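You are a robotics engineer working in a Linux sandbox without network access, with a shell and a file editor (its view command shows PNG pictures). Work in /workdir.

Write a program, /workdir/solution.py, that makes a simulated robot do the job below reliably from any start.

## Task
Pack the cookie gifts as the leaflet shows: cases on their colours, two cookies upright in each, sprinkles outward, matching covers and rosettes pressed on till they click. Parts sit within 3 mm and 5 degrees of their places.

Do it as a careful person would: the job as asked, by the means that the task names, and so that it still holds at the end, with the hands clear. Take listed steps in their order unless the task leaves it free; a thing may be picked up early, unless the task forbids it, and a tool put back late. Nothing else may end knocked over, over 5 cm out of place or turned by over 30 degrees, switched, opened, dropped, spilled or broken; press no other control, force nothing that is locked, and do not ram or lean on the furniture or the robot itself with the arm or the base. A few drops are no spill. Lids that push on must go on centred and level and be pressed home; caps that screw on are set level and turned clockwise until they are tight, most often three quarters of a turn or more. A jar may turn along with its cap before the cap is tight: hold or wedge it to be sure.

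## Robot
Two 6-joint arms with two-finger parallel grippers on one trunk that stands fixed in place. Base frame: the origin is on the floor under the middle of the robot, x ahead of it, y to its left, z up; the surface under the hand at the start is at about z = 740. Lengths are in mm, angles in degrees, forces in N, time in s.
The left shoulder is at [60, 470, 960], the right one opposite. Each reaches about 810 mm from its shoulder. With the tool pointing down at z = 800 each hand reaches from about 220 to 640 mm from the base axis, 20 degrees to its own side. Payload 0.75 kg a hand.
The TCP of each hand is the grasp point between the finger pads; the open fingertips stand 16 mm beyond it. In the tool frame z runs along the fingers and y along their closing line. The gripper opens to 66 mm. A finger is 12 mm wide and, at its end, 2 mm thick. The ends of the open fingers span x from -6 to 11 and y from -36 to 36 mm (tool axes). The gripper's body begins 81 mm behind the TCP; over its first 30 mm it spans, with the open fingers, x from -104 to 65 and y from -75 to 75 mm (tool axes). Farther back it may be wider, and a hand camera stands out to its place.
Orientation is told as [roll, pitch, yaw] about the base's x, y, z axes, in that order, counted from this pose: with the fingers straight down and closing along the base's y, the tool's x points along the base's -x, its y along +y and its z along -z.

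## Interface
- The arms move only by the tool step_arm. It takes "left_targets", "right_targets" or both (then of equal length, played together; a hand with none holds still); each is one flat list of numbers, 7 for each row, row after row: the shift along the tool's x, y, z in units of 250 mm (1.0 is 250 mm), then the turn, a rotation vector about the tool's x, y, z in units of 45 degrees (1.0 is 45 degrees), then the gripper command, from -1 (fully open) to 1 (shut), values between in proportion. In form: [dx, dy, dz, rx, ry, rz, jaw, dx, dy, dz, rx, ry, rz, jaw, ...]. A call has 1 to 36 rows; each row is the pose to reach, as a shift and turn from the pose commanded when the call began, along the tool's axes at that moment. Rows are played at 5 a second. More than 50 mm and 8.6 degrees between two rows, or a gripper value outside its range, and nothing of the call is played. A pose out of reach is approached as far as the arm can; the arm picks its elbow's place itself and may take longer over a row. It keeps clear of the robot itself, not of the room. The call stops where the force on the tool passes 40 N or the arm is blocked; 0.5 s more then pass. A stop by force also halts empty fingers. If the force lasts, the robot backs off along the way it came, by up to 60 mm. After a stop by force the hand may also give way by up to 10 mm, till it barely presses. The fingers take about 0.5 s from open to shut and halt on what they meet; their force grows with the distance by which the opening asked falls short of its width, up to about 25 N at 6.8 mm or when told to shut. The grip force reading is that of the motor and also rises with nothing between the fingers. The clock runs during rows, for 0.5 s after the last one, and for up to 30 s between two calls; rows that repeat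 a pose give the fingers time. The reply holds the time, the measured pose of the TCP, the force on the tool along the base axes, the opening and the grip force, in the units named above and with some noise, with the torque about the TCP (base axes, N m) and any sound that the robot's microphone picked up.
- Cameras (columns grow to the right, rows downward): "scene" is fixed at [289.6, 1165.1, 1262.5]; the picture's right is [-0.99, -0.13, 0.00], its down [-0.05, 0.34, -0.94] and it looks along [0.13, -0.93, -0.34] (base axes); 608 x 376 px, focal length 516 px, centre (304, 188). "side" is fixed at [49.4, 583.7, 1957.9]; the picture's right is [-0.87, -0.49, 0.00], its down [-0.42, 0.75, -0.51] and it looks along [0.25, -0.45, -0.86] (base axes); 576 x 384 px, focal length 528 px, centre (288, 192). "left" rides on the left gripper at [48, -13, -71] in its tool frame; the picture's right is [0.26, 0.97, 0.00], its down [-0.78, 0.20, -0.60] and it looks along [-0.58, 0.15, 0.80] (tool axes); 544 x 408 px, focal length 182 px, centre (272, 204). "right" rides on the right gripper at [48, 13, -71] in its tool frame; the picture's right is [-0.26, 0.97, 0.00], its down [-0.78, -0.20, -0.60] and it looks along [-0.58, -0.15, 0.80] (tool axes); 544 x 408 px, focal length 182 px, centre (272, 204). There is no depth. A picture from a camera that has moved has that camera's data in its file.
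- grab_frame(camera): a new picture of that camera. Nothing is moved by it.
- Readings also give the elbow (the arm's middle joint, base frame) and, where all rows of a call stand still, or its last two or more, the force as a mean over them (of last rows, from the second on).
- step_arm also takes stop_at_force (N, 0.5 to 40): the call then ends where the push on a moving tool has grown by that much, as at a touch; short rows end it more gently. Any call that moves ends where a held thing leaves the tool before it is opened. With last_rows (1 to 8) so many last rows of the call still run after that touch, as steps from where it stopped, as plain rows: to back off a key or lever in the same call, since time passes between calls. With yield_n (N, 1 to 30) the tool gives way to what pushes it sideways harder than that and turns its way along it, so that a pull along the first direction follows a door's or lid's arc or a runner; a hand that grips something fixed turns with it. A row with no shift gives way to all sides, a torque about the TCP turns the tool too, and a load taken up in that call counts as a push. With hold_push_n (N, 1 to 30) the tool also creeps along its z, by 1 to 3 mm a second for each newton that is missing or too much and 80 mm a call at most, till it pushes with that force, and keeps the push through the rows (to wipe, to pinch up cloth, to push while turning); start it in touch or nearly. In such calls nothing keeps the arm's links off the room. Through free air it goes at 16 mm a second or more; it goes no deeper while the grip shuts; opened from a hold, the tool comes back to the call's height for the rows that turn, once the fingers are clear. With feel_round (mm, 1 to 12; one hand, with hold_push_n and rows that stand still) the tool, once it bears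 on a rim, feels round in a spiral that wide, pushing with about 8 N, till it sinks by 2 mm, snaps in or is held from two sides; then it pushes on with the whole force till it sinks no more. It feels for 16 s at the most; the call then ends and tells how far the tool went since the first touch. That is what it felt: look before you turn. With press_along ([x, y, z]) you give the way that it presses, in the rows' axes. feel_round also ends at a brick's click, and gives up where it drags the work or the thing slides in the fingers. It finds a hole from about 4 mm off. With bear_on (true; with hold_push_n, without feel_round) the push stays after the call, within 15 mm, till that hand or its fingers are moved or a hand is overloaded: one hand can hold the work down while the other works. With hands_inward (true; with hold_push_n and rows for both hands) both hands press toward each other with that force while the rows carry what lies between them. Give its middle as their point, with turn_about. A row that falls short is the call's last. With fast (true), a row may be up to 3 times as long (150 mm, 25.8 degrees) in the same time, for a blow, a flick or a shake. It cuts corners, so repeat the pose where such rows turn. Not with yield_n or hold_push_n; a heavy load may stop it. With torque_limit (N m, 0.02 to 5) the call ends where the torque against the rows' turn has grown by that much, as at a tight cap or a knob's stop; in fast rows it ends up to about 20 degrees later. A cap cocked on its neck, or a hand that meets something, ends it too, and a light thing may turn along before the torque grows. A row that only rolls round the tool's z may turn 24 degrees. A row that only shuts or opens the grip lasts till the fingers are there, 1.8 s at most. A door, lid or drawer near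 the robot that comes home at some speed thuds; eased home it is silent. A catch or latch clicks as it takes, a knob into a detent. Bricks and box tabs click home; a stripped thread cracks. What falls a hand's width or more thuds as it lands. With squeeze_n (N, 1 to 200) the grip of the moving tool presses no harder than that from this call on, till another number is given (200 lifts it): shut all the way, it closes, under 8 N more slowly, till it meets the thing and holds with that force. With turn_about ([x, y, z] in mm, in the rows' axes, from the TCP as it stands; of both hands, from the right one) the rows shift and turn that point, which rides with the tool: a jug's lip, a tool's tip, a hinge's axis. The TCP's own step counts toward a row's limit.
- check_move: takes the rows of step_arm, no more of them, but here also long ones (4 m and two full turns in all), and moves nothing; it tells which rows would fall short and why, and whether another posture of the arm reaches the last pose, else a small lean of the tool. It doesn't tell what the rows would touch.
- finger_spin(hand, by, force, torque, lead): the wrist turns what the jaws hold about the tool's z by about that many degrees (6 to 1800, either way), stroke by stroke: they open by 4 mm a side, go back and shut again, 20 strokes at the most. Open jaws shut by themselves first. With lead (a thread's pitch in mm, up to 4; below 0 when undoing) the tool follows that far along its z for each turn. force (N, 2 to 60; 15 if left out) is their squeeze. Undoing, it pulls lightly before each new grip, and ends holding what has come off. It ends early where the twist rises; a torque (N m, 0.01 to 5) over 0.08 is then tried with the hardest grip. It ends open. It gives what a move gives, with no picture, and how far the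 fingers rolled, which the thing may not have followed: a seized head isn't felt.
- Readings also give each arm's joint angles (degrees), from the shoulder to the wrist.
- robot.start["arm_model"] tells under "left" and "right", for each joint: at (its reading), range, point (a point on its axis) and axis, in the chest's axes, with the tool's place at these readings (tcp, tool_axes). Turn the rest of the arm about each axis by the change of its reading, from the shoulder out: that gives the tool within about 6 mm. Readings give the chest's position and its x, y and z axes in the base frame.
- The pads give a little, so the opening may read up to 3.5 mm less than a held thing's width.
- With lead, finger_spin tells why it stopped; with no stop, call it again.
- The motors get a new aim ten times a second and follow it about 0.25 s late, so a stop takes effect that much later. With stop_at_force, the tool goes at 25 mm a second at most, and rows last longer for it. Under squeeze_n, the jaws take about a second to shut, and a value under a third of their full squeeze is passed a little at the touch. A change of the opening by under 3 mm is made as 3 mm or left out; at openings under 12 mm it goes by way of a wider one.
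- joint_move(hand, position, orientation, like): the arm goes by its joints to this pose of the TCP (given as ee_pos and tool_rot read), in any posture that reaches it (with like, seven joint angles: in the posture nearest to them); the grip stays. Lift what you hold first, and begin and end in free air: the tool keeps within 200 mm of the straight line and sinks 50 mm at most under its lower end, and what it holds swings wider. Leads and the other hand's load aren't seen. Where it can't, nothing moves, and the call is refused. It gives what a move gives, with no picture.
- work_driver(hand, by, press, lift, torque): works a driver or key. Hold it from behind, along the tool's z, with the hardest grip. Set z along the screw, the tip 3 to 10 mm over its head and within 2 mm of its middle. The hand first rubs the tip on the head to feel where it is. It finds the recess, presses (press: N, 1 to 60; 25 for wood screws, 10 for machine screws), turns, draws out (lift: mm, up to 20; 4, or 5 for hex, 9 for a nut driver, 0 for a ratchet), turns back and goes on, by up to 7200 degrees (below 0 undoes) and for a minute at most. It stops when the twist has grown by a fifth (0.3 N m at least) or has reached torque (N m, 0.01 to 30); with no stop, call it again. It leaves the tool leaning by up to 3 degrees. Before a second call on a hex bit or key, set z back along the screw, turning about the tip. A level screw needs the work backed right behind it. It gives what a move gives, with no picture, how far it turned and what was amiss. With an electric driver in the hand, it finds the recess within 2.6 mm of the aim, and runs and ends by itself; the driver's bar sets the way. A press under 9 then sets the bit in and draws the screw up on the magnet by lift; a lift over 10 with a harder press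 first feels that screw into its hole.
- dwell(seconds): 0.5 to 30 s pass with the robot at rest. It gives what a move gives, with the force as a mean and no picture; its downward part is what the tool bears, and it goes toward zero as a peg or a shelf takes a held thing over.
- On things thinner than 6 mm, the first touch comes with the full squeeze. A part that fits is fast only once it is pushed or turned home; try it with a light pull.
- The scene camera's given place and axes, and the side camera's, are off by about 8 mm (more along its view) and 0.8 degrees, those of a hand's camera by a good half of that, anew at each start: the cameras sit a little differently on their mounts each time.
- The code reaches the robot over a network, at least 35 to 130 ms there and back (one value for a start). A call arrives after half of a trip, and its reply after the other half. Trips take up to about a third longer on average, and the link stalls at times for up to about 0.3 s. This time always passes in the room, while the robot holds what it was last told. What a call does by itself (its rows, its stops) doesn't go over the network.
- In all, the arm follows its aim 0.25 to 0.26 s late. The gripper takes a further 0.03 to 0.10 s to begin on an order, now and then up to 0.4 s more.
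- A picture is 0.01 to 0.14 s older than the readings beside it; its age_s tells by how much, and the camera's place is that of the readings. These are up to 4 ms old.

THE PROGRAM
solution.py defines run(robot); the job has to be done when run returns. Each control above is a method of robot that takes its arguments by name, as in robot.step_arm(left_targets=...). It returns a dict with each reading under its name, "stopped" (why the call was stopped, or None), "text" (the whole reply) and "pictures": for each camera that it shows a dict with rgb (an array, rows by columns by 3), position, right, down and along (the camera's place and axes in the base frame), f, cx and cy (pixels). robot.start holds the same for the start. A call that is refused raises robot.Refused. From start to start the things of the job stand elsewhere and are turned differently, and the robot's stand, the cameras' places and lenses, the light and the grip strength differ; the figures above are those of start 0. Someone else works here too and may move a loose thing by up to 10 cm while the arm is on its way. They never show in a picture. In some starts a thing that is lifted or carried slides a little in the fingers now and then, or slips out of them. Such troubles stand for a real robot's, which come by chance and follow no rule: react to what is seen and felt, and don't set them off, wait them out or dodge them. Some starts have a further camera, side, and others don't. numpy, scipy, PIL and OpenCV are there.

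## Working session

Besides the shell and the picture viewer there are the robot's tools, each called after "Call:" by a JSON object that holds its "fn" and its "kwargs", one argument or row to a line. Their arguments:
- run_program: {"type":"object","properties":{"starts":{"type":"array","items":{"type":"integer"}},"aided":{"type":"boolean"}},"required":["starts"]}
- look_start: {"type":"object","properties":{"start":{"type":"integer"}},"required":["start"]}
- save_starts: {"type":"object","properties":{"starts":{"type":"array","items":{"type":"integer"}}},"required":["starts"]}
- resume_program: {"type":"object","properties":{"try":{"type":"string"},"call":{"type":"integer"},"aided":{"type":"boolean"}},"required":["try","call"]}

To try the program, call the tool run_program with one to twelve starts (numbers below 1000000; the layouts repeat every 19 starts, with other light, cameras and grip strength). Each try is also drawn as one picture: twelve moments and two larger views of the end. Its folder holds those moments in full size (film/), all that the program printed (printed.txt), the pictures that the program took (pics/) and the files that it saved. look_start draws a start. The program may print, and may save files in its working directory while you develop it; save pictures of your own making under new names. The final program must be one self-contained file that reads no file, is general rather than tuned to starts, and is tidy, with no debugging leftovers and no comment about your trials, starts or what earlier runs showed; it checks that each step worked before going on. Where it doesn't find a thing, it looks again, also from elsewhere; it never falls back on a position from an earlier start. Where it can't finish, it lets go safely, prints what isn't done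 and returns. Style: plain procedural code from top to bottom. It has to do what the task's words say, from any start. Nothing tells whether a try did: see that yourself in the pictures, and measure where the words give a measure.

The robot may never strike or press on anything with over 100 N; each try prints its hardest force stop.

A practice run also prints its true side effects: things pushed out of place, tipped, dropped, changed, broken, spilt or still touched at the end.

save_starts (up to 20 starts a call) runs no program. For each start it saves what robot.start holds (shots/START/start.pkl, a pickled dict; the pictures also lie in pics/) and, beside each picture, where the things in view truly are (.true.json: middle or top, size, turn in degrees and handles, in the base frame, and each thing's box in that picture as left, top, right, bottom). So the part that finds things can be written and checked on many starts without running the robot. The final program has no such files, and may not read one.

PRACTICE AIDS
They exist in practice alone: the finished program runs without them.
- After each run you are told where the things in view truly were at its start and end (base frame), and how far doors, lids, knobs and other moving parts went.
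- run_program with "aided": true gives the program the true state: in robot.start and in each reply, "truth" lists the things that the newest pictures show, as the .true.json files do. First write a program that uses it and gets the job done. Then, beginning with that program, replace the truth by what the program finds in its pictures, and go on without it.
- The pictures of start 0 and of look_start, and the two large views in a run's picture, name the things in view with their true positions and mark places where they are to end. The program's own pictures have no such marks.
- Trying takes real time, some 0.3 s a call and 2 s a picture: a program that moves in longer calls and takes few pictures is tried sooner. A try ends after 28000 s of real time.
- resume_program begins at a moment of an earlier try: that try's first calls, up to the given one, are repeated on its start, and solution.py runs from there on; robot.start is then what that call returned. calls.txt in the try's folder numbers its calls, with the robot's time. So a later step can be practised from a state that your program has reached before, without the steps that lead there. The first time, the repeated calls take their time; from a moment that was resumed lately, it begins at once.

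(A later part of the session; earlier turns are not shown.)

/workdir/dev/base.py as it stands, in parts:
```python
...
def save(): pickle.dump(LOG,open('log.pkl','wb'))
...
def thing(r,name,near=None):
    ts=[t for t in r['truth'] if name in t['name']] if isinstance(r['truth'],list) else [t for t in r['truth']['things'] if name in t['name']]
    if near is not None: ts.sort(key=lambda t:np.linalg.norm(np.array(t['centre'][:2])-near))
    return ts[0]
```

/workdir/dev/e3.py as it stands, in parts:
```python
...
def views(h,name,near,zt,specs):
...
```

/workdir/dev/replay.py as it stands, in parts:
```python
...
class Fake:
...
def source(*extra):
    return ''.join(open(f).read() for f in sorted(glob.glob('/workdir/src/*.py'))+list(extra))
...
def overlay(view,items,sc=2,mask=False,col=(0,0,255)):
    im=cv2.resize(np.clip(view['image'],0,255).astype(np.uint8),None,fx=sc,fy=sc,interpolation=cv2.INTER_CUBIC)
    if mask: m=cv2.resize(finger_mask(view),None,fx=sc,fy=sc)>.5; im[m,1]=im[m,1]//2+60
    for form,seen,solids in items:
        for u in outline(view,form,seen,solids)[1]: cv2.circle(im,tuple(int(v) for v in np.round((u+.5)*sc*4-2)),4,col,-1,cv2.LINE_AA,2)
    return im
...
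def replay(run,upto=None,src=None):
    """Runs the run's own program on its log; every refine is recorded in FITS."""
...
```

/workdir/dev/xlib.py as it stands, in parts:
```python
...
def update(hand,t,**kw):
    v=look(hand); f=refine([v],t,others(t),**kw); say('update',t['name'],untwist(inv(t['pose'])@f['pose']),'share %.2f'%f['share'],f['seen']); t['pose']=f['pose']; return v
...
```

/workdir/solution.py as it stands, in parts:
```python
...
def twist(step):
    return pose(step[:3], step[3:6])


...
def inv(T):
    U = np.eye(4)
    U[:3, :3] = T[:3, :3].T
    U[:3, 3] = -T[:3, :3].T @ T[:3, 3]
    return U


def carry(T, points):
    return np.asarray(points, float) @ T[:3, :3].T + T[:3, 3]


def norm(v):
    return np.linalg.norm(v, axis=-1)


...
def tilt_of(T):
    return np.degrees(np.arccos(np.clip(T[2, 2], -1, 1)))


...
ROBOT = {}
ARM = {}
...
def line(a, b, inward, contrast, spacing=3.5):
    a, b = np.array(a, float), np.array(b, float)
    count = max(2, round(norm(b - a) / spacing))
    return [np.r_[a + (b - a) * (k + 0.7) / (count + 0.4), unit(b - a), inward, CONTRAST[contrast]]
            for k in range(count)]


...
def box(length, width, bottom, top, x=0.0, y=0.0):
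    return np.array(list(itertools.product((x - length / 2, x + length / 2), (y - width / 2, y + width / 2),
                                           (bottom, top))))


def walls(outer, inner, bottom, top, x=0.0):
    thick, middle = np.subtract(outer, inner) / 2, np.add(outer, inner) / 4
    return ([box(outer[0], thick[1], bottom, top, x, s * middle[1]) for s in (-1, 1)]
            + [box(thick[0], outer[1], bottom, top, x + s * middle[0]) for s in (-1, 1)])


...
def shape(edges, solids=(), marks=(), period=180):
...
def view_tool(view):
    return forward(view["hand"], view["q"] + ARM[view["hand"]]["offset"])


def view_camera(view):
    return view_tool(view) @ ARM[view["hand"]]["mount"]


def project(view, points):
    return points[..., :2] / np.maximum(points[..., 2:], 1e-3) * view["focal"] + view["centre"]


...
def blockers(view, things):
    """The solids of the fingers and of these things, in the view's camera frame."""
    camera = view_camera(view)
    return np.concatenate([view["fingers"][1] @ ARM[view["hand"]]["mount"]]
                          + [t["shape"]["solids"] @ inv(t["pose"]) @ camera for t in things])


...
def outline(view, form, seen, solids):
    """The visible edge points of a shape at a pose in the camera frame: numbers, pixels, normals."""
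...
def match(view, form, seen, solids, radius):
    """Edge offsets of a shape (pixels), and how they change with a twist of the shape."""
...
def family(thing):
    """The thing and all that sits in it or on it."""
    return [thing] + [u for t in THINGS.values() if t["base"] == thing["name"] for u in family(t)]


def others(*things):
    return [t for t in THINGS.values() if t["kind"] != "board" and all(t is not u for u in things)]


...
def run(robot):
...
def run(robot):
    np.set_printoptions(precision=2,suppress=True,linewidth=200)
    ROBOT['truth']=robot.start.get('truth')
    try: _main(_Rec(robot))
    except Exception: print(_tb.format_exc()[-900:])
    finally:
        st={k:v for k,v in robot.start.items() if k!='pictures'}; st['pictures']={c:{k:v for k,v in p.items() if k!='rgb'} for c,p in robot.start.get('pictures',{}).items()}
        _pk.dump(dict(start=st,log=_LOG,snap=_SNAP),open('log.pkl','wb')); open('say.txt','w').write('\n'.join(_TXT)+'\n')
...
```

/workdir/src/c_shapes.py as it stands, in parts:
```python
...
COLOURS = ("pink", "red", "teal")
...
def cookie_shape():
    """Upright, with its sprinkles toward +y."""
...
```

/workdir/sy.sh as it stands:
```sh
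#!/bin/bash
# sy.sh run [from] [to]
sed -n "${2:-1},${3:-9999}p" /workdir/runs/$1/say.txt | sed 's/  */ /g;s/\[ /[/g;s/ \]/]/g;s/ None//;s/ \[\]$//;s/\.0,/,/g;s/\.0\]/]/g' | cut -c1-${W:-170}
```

View /workdir/tmp/b.png

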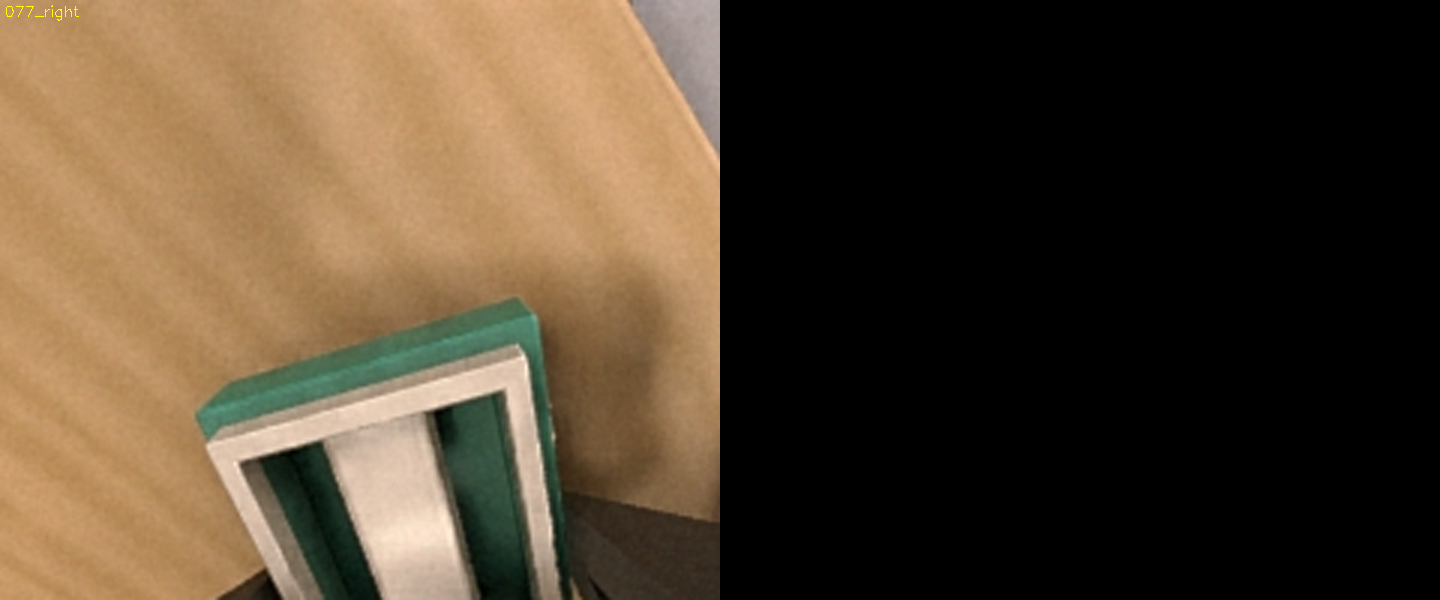

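View /workdir/tmp/a.png

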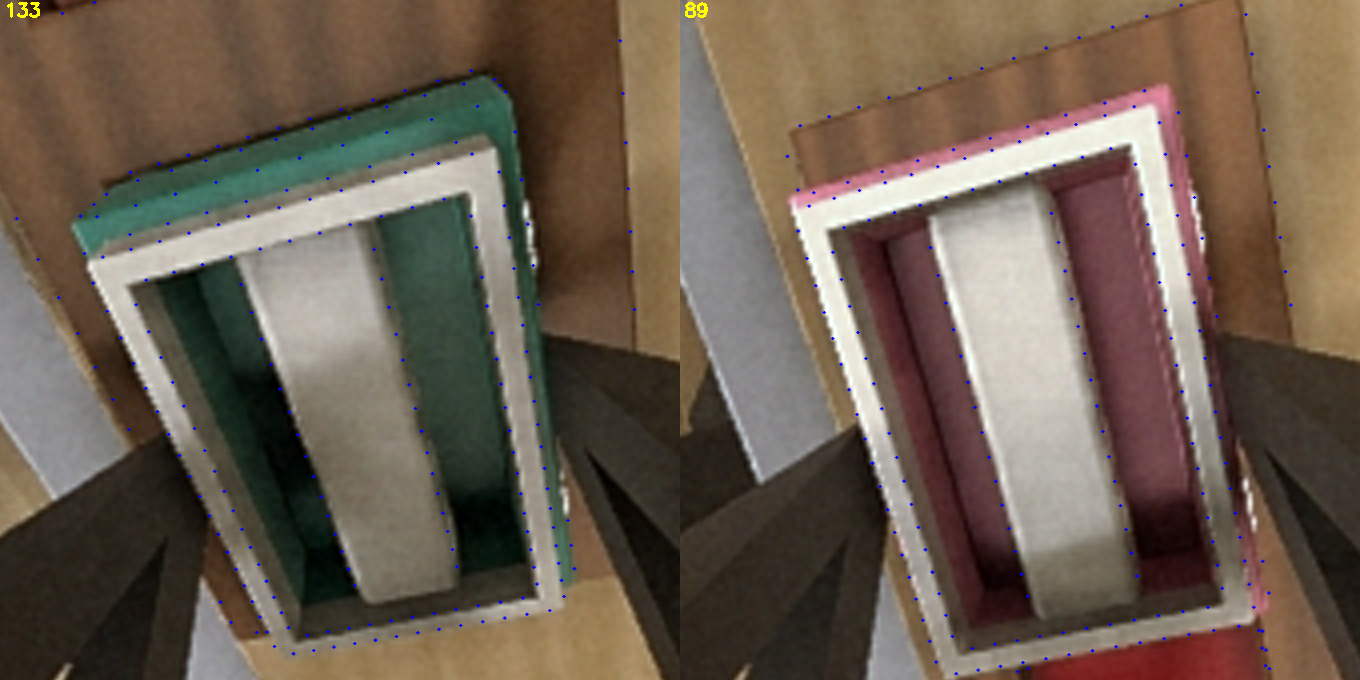

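```bash
cd /workdir && cat > dev/collect.py <<'EOF'
# python dev/collect.py RUN  -> tmp/fits_RUN.pkl
exec(open('/workdir/dev/replay.py').read())
_run='/workdir/runs/'+sys.argv[1]
exec(open(_run+'/solution.py').read().split('# ======== development wrapper')[0],globals()); _bf=best_fit; OUT=[]; VS={}; _lk=look; F=Fake(_run); ROBOT['truth']=None
def best_fit(views,thing,starts,**k):
    f=_bf(views,thing,starts,**k)
    if len(views)==1 and 'pose' in f:
        v=views[0]; VS[v['n']]=dict(hand=v['hand'],q=v['q'],image=np.clip(v['image'],0,255).round().astype(np.uint8),focal=v['focal'],centre=v['centre'],fingers=v['fingers'],camera=view_camera(v),tool=view_tool(v),arm=dict(ARM[v['hand']]))
        OUT.append(dict(n=v['n'],name=thing['name'],kind=thing['kind'],colour=thing['colour'],held='held' in thing,base=thing['base'],pose=f['pose'],score=f['score'],solids=blockers(v,others(*family(thing))),
                        kids=[(t['kind'],t['colour'],inv(thing['pose'])@t['pose']) for t in family(thing)[1:]]))
    return f
def look(h): v=_lk(h); v['n']=F.n+F.base; return v
try: run(F)
except End as e: print(e)
pickle.dump((VS,OUT),open(f'/workdir/tmp/fits_{sys.argv[1]}.pkl','wb')); print(len(VS),len(OUT))
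EOF
(python dev/collect.py 014_start6 & python dev/collect.py 014_start8; wait) 2>&1 | tail -5
cat > dev/bundle.py <<'EOF'
exec(open('/workdir/dev/replay.py').read()); exec(source())
def load(*runs):
    o=[]
    for r in runs:
        VS,OUT=pickle.load(open(f'/workdir/tmp/fits_{r}.pkl','rb'))
        for f in OUT: f['view']=VS[f['n']]; f['run']=r; o.append(f)
    return o
def vw(f): v=f['view']; return dict(v,image=v['image'].astype(np.float32))
def bundle(fs,make,D,names,iters=5,spread=(5,5,1.0,.3,.3,5),verbose=True):
    for it in range(iters):
        A=np.zeros((len(names),)*2); b=np.zeros(len(names)); tot=0; good=0; cache={}; res=[]
        for f in fs:
            key=f['colour']
            if key not in cache: cache[key]=[make(D,key)]+[make({**D,k:D[k]+.01},key) for k in names]
            form,*pert=cache[key]; v=vw(f); f.setdefault('x',np.zeros(6)); P0=f.setdefault('p0',f['pose'])
            seen=inv(v['camera'])@P0@twist(f['x']); ids,pix,nrm=outline(v,form,seen,f['solids']); off,J=match(v,form,seen,f['solids'],2.5)
            if len(off)<20: continue
            G=np.array([np.sum((project(v,carry(seen,p['points'][ids]))-pix)*nrm,1)/.01 for p in pert]).T
            ok=~np.isnan(off); w=1/(1+(off[ok]/.7)**2)**2; r,J,G=off[ok],J[ok],G[ok]; pr=np.diag(1/np.square(f.get('spread',spread)))
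            H=np.linalg.inv(J.T*w@J+pr); g=J.T*w@r-pr@f['x']; C=G.T*w@J
            A+=G.T*w@G-C@H@C.T; b+=G.T*w@r-C@H@g; f['upd']=(H,g,C); tot+=len(off); good+=np.sum(abs(r)<.5); f['res']=(ids,off)
        d=np.linalg.solve(A+np.eye(len(names))*2,b)
        for k,x in zip(names,d): D[k]+=x
        for f in fs:
            if 'upd' in f: H,g,C=f.pop('upd'); f['x']=f['x']+H@(g-C.T@d)
        if verbose and it in(0,iters-1): print('%.3f'%(good/tot),{k:round(float(D[k]),2) for k in names})
def groups(fs,form,cuts):
    ids=np.concatenate([f['res'][0] for f in fs if 'res' in f]); off=np.concatenate([f['res'][1] for f in fs if 'res' in f])
    for name,(a,b) in cuts.items():
        o=off[(ids>=a)&(ids<b)]; g=o[~np.isnan(o)]
        if len(g): print('  %-14s n %5d found %.2f med %.2f  q25 %.2f q75 %.2f'%(name,len(o),len(g)/len(o),*np.percentile(g,[50,25,75])))
EOF
cat > tmp/b1.py <<'EOF'
exec(open('/workdir/dev/bundle.py').read())
fs=[f for f in load('014_start6','014_start8') if f['kind']=='case' and not f['kids'] and not f['held'] and f['score']>1.3 and tilt_of(f['pose'])<.1]; print(len(fs))
def fl(a,b,inw,c,n): return line(a,b,inw,c,norm(np.subtract(b,a))/n)
def rect(l,w,z,c,inw=1,x=0,n=(16,11)):
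    a,b=l/2,w/2
    return sum([fl((x-a,s*b,z),(x+a,s*b,z),(0,-s*inw,0),c,n[0]) for s in(-1,1)]+[fl((x+s*a,-b,z),(x+s*a,b,z),(-s*inw,0,0),c,n[1]) for s in(-1,1)],[])
CUT={}
def make(D,col):
    g=lambda *k:[D[x] for x in k]; e=[]
    def add(n,x): CUT[n]=(len(e),len(e)+len(x)); e.extend(x)
    add('lip',rect(*g('ll','lw','top'),'white')); add('hollow',rect(*g('hl','hw','top'),'white',-1)); add('lipfoot',rect(*g('ll','lw','ledge'),'white'))
    add('ledge',rect(*g('bl','bw','ledge'),'any')); add('foot',rect(*g('bl','bw','z0'),'any'))
    add('div',sum([fl((-27,D['dw']*s,D['dz']),(27,D['dw']*s,D['dz']),(0,-s,0),'white',15) for s in(-1,1)],[]))
    add('corner',sum([fl((s*D['bl']/2,t*D['bw']/2,0),(s*D['bl']/2,t*D['bw']/2,17),(-s,-t,0),'any',4) for s in(-1,1) for t in(-1,1)],[]))
    so=walls(g('bl','bw'),g('hl','hw'),D['z0'],D['ledge'])+walls(g('ll','lw'),g('hl','hw'),0,D['top'])+[box(D['hl'],2*D['dw'],0,D['dz']),box(58,38,0,3)]
    return shape(e,so)
D=dict(ll=65,lw=45,top=24.2,hl=58,hw=38,ledge=17,bl=70.6,bw=50.7,z0=0,dw=8,dz=19.8)
for sel in(fs[:len(fs)//2],fs[len(fs)//2:]):
    E=dict(D); bundle(sel,make,E,[k for k in D if k not in('z0','bl')],8,spread=(5,5,5,.5,.5,5)); groups(sel,None,CUT); print(np.mean([f['x'] for f in sel],0))
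EOF
python tmp/b1.py
```

```text
39 59
1 the pink case has moved
1 the pink case has moved
call 206: step_arm instead of grab_frame
47 77
24
0.769 {'ll': 64.94, 'lw': 45.27, 'top': 23.94, 'hl': 57.97, 'hw': 38.04, 'ledge': 16.68, 'bw': 50.81, 'dw': 7.93, 'dz': 19.38}
0.832 {'ll': 64.88, 'lw': 45.35, 'top': 23.6, 'hl': 57.93, 'hw': 38.04, 'ledge': 16.28, 'bw': 50.85, 'dw': 7.88, 'dz': 19.02}
  lip            n   594 found 0.99 med -0.04  q25 -0.13 q75 0.04
  hollow         n   598 found 0.98 med -0.01  q25 -0.14 q75 0.11
  lipfoot        n   170 found 0.78 med 0.25  q25 0.07 q75 0.48
  ledge          n   457 found 0.97 med -0.04  q25 -0.37 q75 0.32
  foot           n   134 found 1.00 med 0.06  q25 -0.17 q75 0.16
  div            n   331 found 0.99 med -0.01  q25 -0.21 q75 0.18
  corner         n    81 found 0.99 med 0.23  q25 0.04 q75 0.76
[-0.04 -0.06  0.5  -0.1  -0.    0.01]
0.784 {'ll': 64.91, 'lw': 45.2, 'top': 24.4, 'hl': 58.01, 'hw': 38.1, 'ledge': 16.89, 'bw': 50.71, 'dw': 7.97, 'dz': 19.7}
0.830 {'ll': 64.89, 'lw': 45.28, 'top': 24.75, 'hl': 58.06, 'hw': 38.18, 'ledge': 16.1, 'bw': 50.67, 'dw': 7.92, 'dz': 20.04}
  lip            n   602 found 1.00 med -0.04  q25 -0.16 q75 0.05
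  hollow         n   602 found 1.00 med 0.00  q25 -0.13 q75 0.12
  lipfoot        n   132 found 0.95 med 0.62  q25 0.22 q75 1.32
  ledge          n   468 found 0.99 med 0.02  q25 -0.36 q75 0.40
  foot           n   128 found 1.00 med -0.04  q25 -0.18 q75 0.09
  div            n   323 found 1.00 med -0.01  q25 -0.24 q75 0.22
  corner         n    80 found 1.00 med 0.13  q25 -0.03 q75 0.29
[ 0.05  0.01 -0.66  0.01 -0.06  0.03]
```

```bash
cd /workdir && cat >> tmp/b1.py <<'EOF'
D.update(ll=64.9,lw=45.3,top=24,ledge=16.1,bw=50.8,dw=7.9,dz=19.5,hw=38.1)
hs=[f for f in load('014_start6','014_start8') if f['kind']=='case' and f['held']]
E=dict(D); bundle(hs,make,E,[k for k in D if k not in('z0','bl')],10,spread=(5,5,5,5,5,5)); groups(hs,None,CUT)
for f in hs: f['x']*=0
bundle(hs,make,D,['z0'],10,spread=(5,5,5,5,5,5),verbose=False); print(D['z0'])
last=None
for f in hs:
    H=inv(f['view']['tool'])@f['p0']@twist(f['x']); H0=inv(f['view']['tool'])@f['p0']
    def desc(H): return np.r_[carry(H,(0,0,11)),np.degrees(np.arcsin([H[1,2],H[0,2],H[1,0]]))].round(1)
    if (f['name'],f['view']['hand'])!=last or f['n']%3==0: print(f['run'][-1],f['n'],f['name'],f['view']['hand'],desc(H),desc(H0))
    last=(f['name'],f['view']['hand'])
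EOF
python tmp/b1.py | tail -n +21 | sed 's/  */ /g'
```

```text
[ 0.05 0.01 -0.66 0.01 -0.06 0.03]
0.568 {'ll': 64.87, 'lw': 44.67, 'top': 23.91, 'hl': 58.06, 'hw': 37.74, 'ledge': 16.16, 'bw': 50.4, 'dw': 7.68, 'dz': 19.37}
0.769 {'ll': 64.85, 'lw': 44.07, 'top': 23.89, 'hl': 57.99, 'hw': 37.28, 'ledge': 16.42, 'bw': 49.76, 'dw': 7.44, 'dz': 19.72}
 lip n 2646 found 0.92 med -0.01 q25 -0.14 q75 0.12
 hollow n 2646 found 0.95 med 0.01 q25 -0.15 q75 0.13
 lipfoot n 363 found 0.75 med 0.23 q25 0.05 q75 0.46
 ledge n 1175 found 0.92 med -0.01 q25 -0.33 q75 0.23
 foot n 281 found 0.86 med -0.03 q25 -0.16 q75 0.06
 div n 1470 found 0.96 med -0.00 q25 -0.22 q75 0.20
 corner n 248 found 0.85 med 0.18 q25 -0.11 q75 0.61
-1.665857315681522
6 59 pink case right [ 4.4 -1. 20.1 -0.5 19.2 0.1] [ 4.2 -0.9 19.1 -1.1 20.6 0.1]
6 81 pink case right [ 4.3 -0.4 18.9 -3.6 18.4 0.6] [ 4.2 -0.4 18.9 -3.2 19.2 0.2]
6 90 pink case right [ 4.4 -0.4 18.9 -3.8 18.4 0.6] [ 4.2 -0.4 18.9 -3.3 19.3 0.2]
6 106 teal case left [ 13.8 0.3 8.8 1.5 -34.8 1. ] [ 14.5 0.4 8.4 0.7 -35.7 0.8]
6 108 teal case left [ 13.8 0.7 8.7 1.8 -35.2 1.6] [ 14.5 0.7 8.1 2. -36. 1.4]
6 132 teal case left [ 3.8 0.7 19.6 -0.3 -25.1 -0.4] [ 4.3 0.6 19.2 -0.3 -25.1 -0.5]
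6 138 teal case left [ 4.4 0.8 19.6 -0.8 -23.3 -0.6] [ 5. 0.7 18.9 -0.5 -24.1 -0.5]
6 144 teal case left [ 4.5 0.5 19.5 0.2 -23.5 -0.8] [ 4.6 0.5 19.7 -0.4 -23.5 -0.7]
6 157 red case left [ 2.6 0.7 16.1 0.8 0.1 0.1] [ 2.6 0.7 16. 0.2 0.2 0.1]
6 159 red case left [ 2.6 0.7 16. 0.9 0.2 0. ] [ 2.6 0.8 16. 0.1 0.1 0. ]
6 174 red case left [ 2.3 0.2 14.9 3.6 1.1 -0.1] [ 2.2 0.3 15. 2.7 1.2 -0.1]
8 59 teal case right [ 2.7 -0.1 14. -1.3 1. 0.2] [ 2.8 -0.1 14. -0.6 0.9 0.1]
8 87 pink case right [ 2.1 0.2 19.3 -2.1 22.3 0.1] [ 2.1 0.1 19.4 -1.1 21.6 -0. ]
8 122 teal case right [ 2.2 -0.2 17.9 -1. 1.7 -0. ] [ 2.3 -0.2 17.7 -0.3 1.4 0.1]
8 135 teal case right [ 2.3 -0.1 17.6 -1.3 -3.9 0.1] [ 2.4 -0.2 17.6 -1.1 -4. 0.1]
```

```bash
cd /workdir && cat > tmp/b2.py <<'EOF'
exec(open('/workdir/dev/bundle.py').read()); exec(open('/workdir/tmp/b1.py').read().split('CUT={}')[0].split('print(len(fs))')[1])
al=load('014_start6','014_start8'); fs=[f for f in al if f['kind']=='stand' and f['score']>1.3]
for f in fs:
    if f['kids']: f['solids']=np.concatenate([f['solids']]+[globals()[k+'_shape'](*([c] if c else []))['solids']@inv(f['pose']@T)@f['view']['camera'] for k,c,T in f['kids']])
CUT={}
def make(D,col):
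    g=lambda *k:[D[x] for x in k]; e=[]
    def add(n,x): CUT[n]=(len(e),len(e)+len(x)); e.extend(x)
    add('top',rect(*g('L','W','H'),'any',n=(48,14))); add('foot',rect(*g('L','W','z0'),'dark',n=(48,14))); so=[box(290,84,0,10)]
    add('rim',sum([rect(*g('pl','pw','H'),'any',x=D['px']*k) for k in(-1,0,1)],[]))
    for k,c in zip((-1,0,1),COLOURS):
        add(c,rect(*g('il','iw','iz'),c,x=D['px']*k)); so+=walls((2*(D['L']/2-D['px']),D['W']),g('pl','pw'),0,D['H'],D['px']*k)
    return shape(e,so)
D=dict(L=290,W=84,H=20,z0=0,pl=73.2,pw=53.2,px=92,il=72,iw=52,iz=11)
for r in('014_start6','014_start8'):
    sel=[f for f in fs if f['run']==r]; E=dict(D); bundle(sel,make,E,[k for k in D if k not in('z0','L')],10,spread=(5,5,5,.5,.5,5)); groups(sel,None,CUT); print(len(sel),np.mean([f['x'] for f in sel],0),np.std([f['x'] for f in sel],0))
f=[f for f in fs if f['n'] in(68,70,77)][-2:]; 
ims=[cv2.resize(x['view']['image'][0:190,150:400],None,fx=3,fy=3,interpolation=cv2.INTER_CUBIC) for x in f]; Image.fromarray(np.hstack(ims)).save('/workdir/tmp/a.png')
EOF
python tmp/b2.py
```

```text
0.550 {'W': 83.85, 'H': 19.48, 'pl': 73.11, 'pw': 53.26, 'px': 92.05, 'il': 71.42, 'iw': 51.55, 'iz': 11.74}
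0.790 {'W': 83.64, 'H': 19.75, 'pl': 73.01, 'pw': 53.36, 'px': 91.99, 'il': 70.41, 'iw': 50.94, 'iz': 13.1}
  top            n  1613 found 0.98 med 0.01  q25 -0.15 q75 0.21
  rim            n  1862 found 0.99 med 0.04  q25 -0.17 q75 0.31
  pink           n   192 found 0.98 med -0.41  q25 -0.96 q75 -0.06
  red            n   577 found 0.99 med 0.11  q25 -0.09 q75 0.31
  teal           n   536 found 0.97 med -0.10  q25 -0.34 q75 0.09
28 [-0.25  0.17  0.14  0.21 -0.01 -0.07] [0.62 0.22 0.62 0.18 0.14 0.19]
0.527 {'W': 84.09, 'H': 19.66, 'pl': 73.15, 'pw': 53.35, 'px': 92.05, 'il': 71.91, 'iw': 51.58, 'iz': 11.43}
0.752 {'W': 83.98, 'H': 19.64, 'pl': 73.21, 'pw': 53.46, 'px': 92.11, 'il': 70.52, 'iw': 51.08, 'iz': 12.59}
  top            n  1189 found 0.99 med 0.01  q25 -0.21 q75 0.38
  rim            n  1448 found 0.99 med 0.01  q25 -0.18 q75 0.29
  pink           n   123 found 1.00 med -0.21  q25 -0.31 q75 -0.04
  red            n   657 found 0.88 med 0.16  q25 -0.01 q75 0.35
  teal           n   400 found 1.00 med -0.08  q25 -0.18 q75 0.02
23 [-0.22  0.06  0.2   0.09 -0.23  0.02] [0.7  0.2  0.43 0.11 0.29 0.13]
```

View /workdir/tmp/a.png

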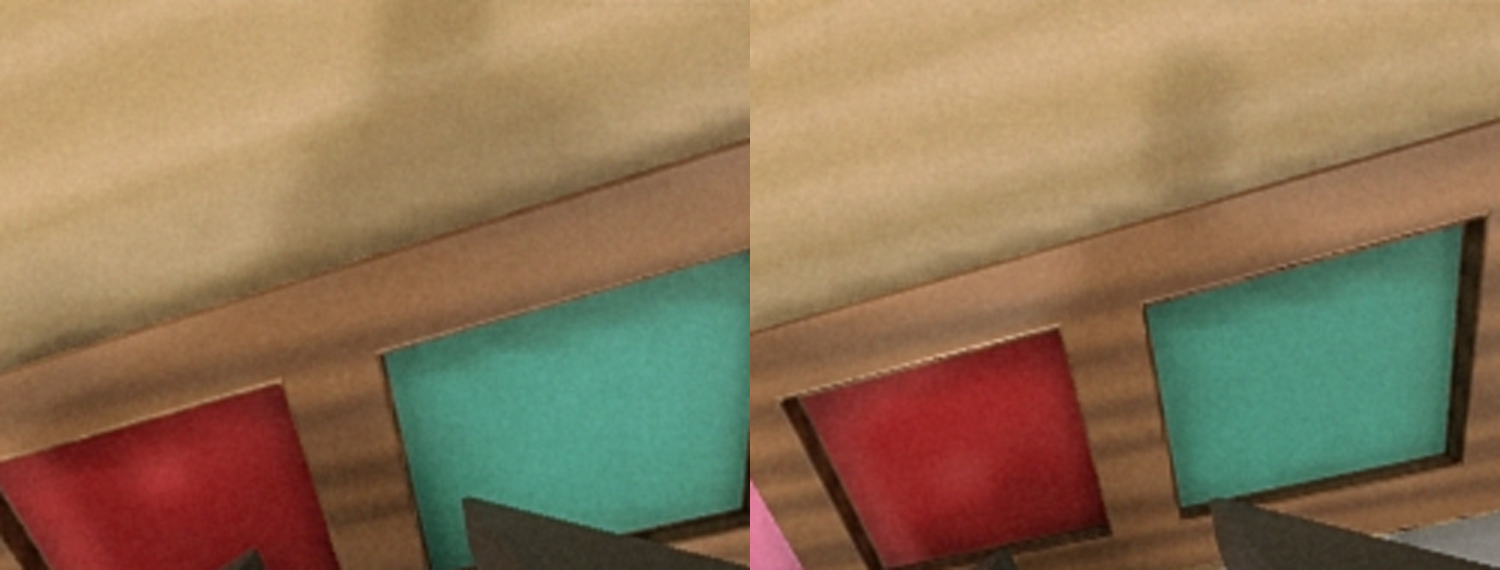

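```bash
cd /workdir && ./sy.sh 014_start6 17 | grep -n -E "TROUBLE" ; ./sy.sh 014_start6 17 | sed -n '10,24p'; ./sy.sh 014_start6 17 | awk '/===== 4/{f=1} f' | grep -v "fit stand" | cut -c1-110
```

```text
9:[46] TROUBLE the pink case has moved
13:[49] TROUBLE the pink case has moved
226:[274] TROUBLE the red case is not where it was
[46] DELIVER pink case right lean 20 cost 24
[49] fit pink case [12.9 -10.6 -0.4 0. 0. -47.4] share 0.06 col 0.20 n 215 BAD
[49] fit pink case [56.5 -24.4 0.8 0. 0. 2.5] share 0.88 col 0.95 n 129 
[49] TROUBLE the pink case has moved
[49] DELIVER pink case right lean 20 cost 24
[52] fit pink case [0.1 -0.1 -0.6 0. 0. -0.] share 0.93 col 0.86 n 198 
[54] fit pink case [-0.1 0.1 -0. 0. 0. -0.] share 0.94 col 0.77 n 198 
[56] at grasp [-0.11 0.13 -0.31]
[57] closed 48.5 32.2
[59] held [2. 0.6 0.3 -1.1 0.7 -0.1] share 0.78 col 0.74 n 170 w 48.5
[61] held [-0.2 -0.3 0.4 -0.8 0.2 -0.2] share 0.80 col 0.63 n 170 w 48.5
[61] fit stand [0.7 1.2 -0.9 0. 0. -0.3] share 0.85 col 0.85 n 266 
[61] OFF [-0.9 1.2 40.6 -1. 0.5 0.2]
[61] true [-91. 0.4 53.] yaw 0.0 tilt 1
[64] held [0.2 -0.3 -0.1 -0.7 -0.8 0.2] share 0.85 col 0.61 n 169 w 48.5
[177] ===== 4 put_cookie pink
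[177] DELIVER cookie 6 left lean 0 cost 0
[182] fit rack 2 [-0.7 0.1 1.1 0. 0. -0.1] share 0.56 col 0.95 n 266 
[182] sprinkles [0.14 0.]
[184] fit rack 2 [0. 0.4 -0.3 0. 0. -0.] share 0.58 col 0.97 n 287 
[186] at grasp [-0.13 0.24 0.89]
[187] closed 8.0 6.4
[189] held [-0.5 -0.1 1.7 0.2 -0. -0.1] share 0.38 col 0.58 n 61 w 8.0
[191] held [0.1 -0.1 0.9 0.1 0. -0.1] share 0.41 col 0.68 n 59 w 8.0
[191] fit pink case [-0.1 0. 0. 0. 0. 0.2] share 0.95 col 0.81 n 171 
[191] OFF [1.9 1.4 50.2 0.1 -0.1 -0.3]
[191] true [0.7 15. 64.] yaw 0.0 tilt 89
[197] held [0.1 -0. 0.2 0. -0. -0.] share 0.43 col 0.69 n 58 w 8.0
[197] fit pink case [-0.2 0.2 0. 0. 0. -0.3] share 0.97 col 0.78 n 154 
[197] OFF [0.8 0. 25.6 -0.1 0.1 0.1]
[197] true [-0.2 14. 40.] yaw 0.0 tilt 89
[203] held [0. -0. 0. -0. -0. -0.] share 0.43 col 0.65 n 58 w 8.0
[203] fit pink case [-0.1 0.1 0. 0. 0. -0.] share 0.95 col 0.72 n 152 
[203] OFF [1.3 -0.6 26. -0.2 0.1 -0.1]
[203] true [-0.2 13. 41.] yaw 0.0 tilt 90
[206] held [-0. -0. 0.1 -0. 0. -0.] share 0.43 col 0.65 n 58 w 8.0
[206] fit pink case [-0.1 0.1 0. 0. 0. -0.] share 0.94 col 0.76 n 155 
[206] OFF [0.9 -0.2 26.7 -0.1 0.2 0.4]
[206] true [-0.2 14. 41.] yaw 0.0 tilt 90
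[208] held [-0.1 -0. 0.2 0. -0. -0.] share 0.62 col 0.64 n 47 w 8.0
[208] fit pink case [0. 0. 0. 0. 0. 0.] share 0.82 col 0.70 n 127 
[208] OFF [1.7 0.5 2.8 -0.1 0.1 -0.]
[208] true [0.8 14. 18.] yaw 0.0 tilt 90
[211] fit pink case [0.1 0.1 0. 0. 0. 0.1] share 0.91 col 0.77 n 141 
[211] PLACED cookie 6 [0.8 -0.1 0.7 -0.6 1. 2.2] share 0.66 col 0.81 n 117
[211] true [0.8 14. 18.] yaw 0.0 tilt 90
[211] ===== 5 put_cookie teal
[211] DELIVER cookie 3 right lean 0 cost 1
[216] fit rack 1 [0.4 -0.1 -0.2 0. 0. 0.] share 0.67 col 0.98 n 305 
[216] sprinkles [0.11 0.]
[218] fit rack 1 [0. 0.3 0.6 0. 0. -0.4] share 0.50 col 0.99 n 266 
[220] at grasp [0.85 0.29 -0.13]
[221] closed 8.0 6.4
[223] held [-0.8 -0. 0.1 0. 0. 0.] share 0.11 col 0.68 n 61 w 8.0
[225] held [0.4 -0. 0. -0. -0. 0.] share 0.13 col 0.75 n 61 w 8.0
[225] fit teal case [-0.1 0.1 0. 0. 0. -0.2] share 0.93 col 0.78 n 172 
[225] OFF [1.5 -0.8 50.8 0.2 -0.2 1.1]
[225] true [1.6 12.1 68.] yaw 1.0 tilt 90
[231] held [-0.8 -0. -0.2 -0. 0. -0.1] share 0.44 col 0.76 n 63 w 8.0
[231] fit teal case [-0.2 0. 0. 0. 0. -0.1] share 0.98 col 0.75 n 139 
[231] OFF [0.2 2. 26.2 0.5 -0.3 -0.1]
[231] true [1.5 15.1 44.] yaw 0.0 tilt 90
[234] held [0.1 0. -0.1 0. 0. -0.] share 0.38 col 0.75 n 63 w 8.0
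[234] fit teal case [-0.3 -0.1 0. 0. 0. -0.3] share 0.97 col 0.76 n 107 
[234] OFF [0.8 1.7 26.1 0.4 -0.3 0.]
[234] true [1.5 14.1 45.] yaw 0.0 tilt 90
[240] held [-0. 0. -0.5 -0.1 -0. -0.1] share 0.40 col 0.78 n 63 w 8.0
[240] fit teal case [-0.7 -0.1 0. 0. 0. -0.3] share 0.84 col 0.73 n 109 
[240] OFF [1.3 1.8 25.9 0.4 -0.3 0.]
[240] true [1.5 14.1 45.] yaw 0.0 tilt 90
[242] held [-0.2 -0. -0. -0. -0. 0.] share 0.45 col 0.72 n 44 w 8.0
[242] fit teal case [0.4 -0.8 0. 0. 0. 0.3] share 0.32 col 0.43 n 81 BAD
[242] OFF [0.5 2.3 0.5 0.2 -0.1 0.4]
[242] true [0.5 14. 19.] yaw 0.0 tilt 90
[245] fit teal case [0.1 -0.4 0. 0. 0. 0.1] share 0.28 col 0.57 n 149 BAD
[245] PLACED cookie 3 [-1.5 -0.2 0.4 -1.8 -1.6 0.8] share 0.69 col 0.80 n 108
[245] true [0.5 14. 18.] yaw 0.0 tilt 90
[245] ===== 6 put_cookie red
[245] DELIVER cookie 5 left lean 0 cost 1
[250] fit rack 2 [0.6 0.3 0.3 0. 0. -0.3] share 0.66 col 0.71 n 321 
[250] sprinkles [0.05 0.]
[252] fit rack 2 [-0.2 0.2 -0.3 0. 0. 0.2] share 0.62 col 0.86 n 298 
[254] at grasp [0.2 0.73 1.18]
[255] closed 8.0 6.0
[257] held [-0.7 0. -0.6 0.1 0. 0.1] share 0.64 col 0.81 n 66 w 8.0
[259] held [-0.1 0. -1.1 0.2 0. 0.1] share 0.77 col 0.78 n 70 w 8.0
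[259] fit red case [0.1 -0.6 0. 0. 0. 0.1] share 0.42 col 0.64 n 120 BAD
[259] OFF [-0.4 4.5 50. 0.5 -0.1 1.2]
[259] true [0.7 18. 67.] yaw -1.0 tilt 89
[265] held [-0.3 -0.1 -0.8 0.1 -0. 0.1] share 0.63 col 0.65 n 75 w 8.0
[265] fit red case [0.5 -0.4 0. 0. 0. 0.1] share 0.21 col 0.59 n 101 BAD
[265] OFF [0.7 -1.4 20.4 -0. 0.4 -0.7]
[265] true [-0.2 12. 43.] yaw -2.0 tilt 90
[268] held [-0.3 0. -0.1 0. 0. 0.] share 0.64 col 0.59 n 77 w 8.0
[268] fit red case [-0.2 0.1 -0. 0. 0. -0.] share 0.21 col 0.43 n 126 BAD
[268] OFF [0.7 0.4 25.8 0.3 0.3 2.1]
[268] true [-1.2 12. 49.] yaw -1.0 tilt 90
[274] held [0.4 0. 0.1 -0. -0. 0.] share 0.61 col 0.61 n 77 w 8.0
[274] TROUBLE the red case is not where it was
```

```bash
cd /workdir && python - <<'EOF'
exec(open('/workdir/dev/bundle.py').read())
al=load('014_start6'); hs=[f for f in al if f['kind']=='cookie']; print([f['n'] for f in hs])
ims=[]
for f in hs[:1]+hs[2:3]:
    v=vw(f); ims.append(overlay(v,[(cookie_shape(),inv(v['camera'])@f['pose'],f['solids'])],5)[70*5:230*5,200*5:340*5])
Image.fromarray(np.hstack(ims)).save('/workdir/tmp/a.png')
EOF
```

```text
[189, 191, 197, 203]
```

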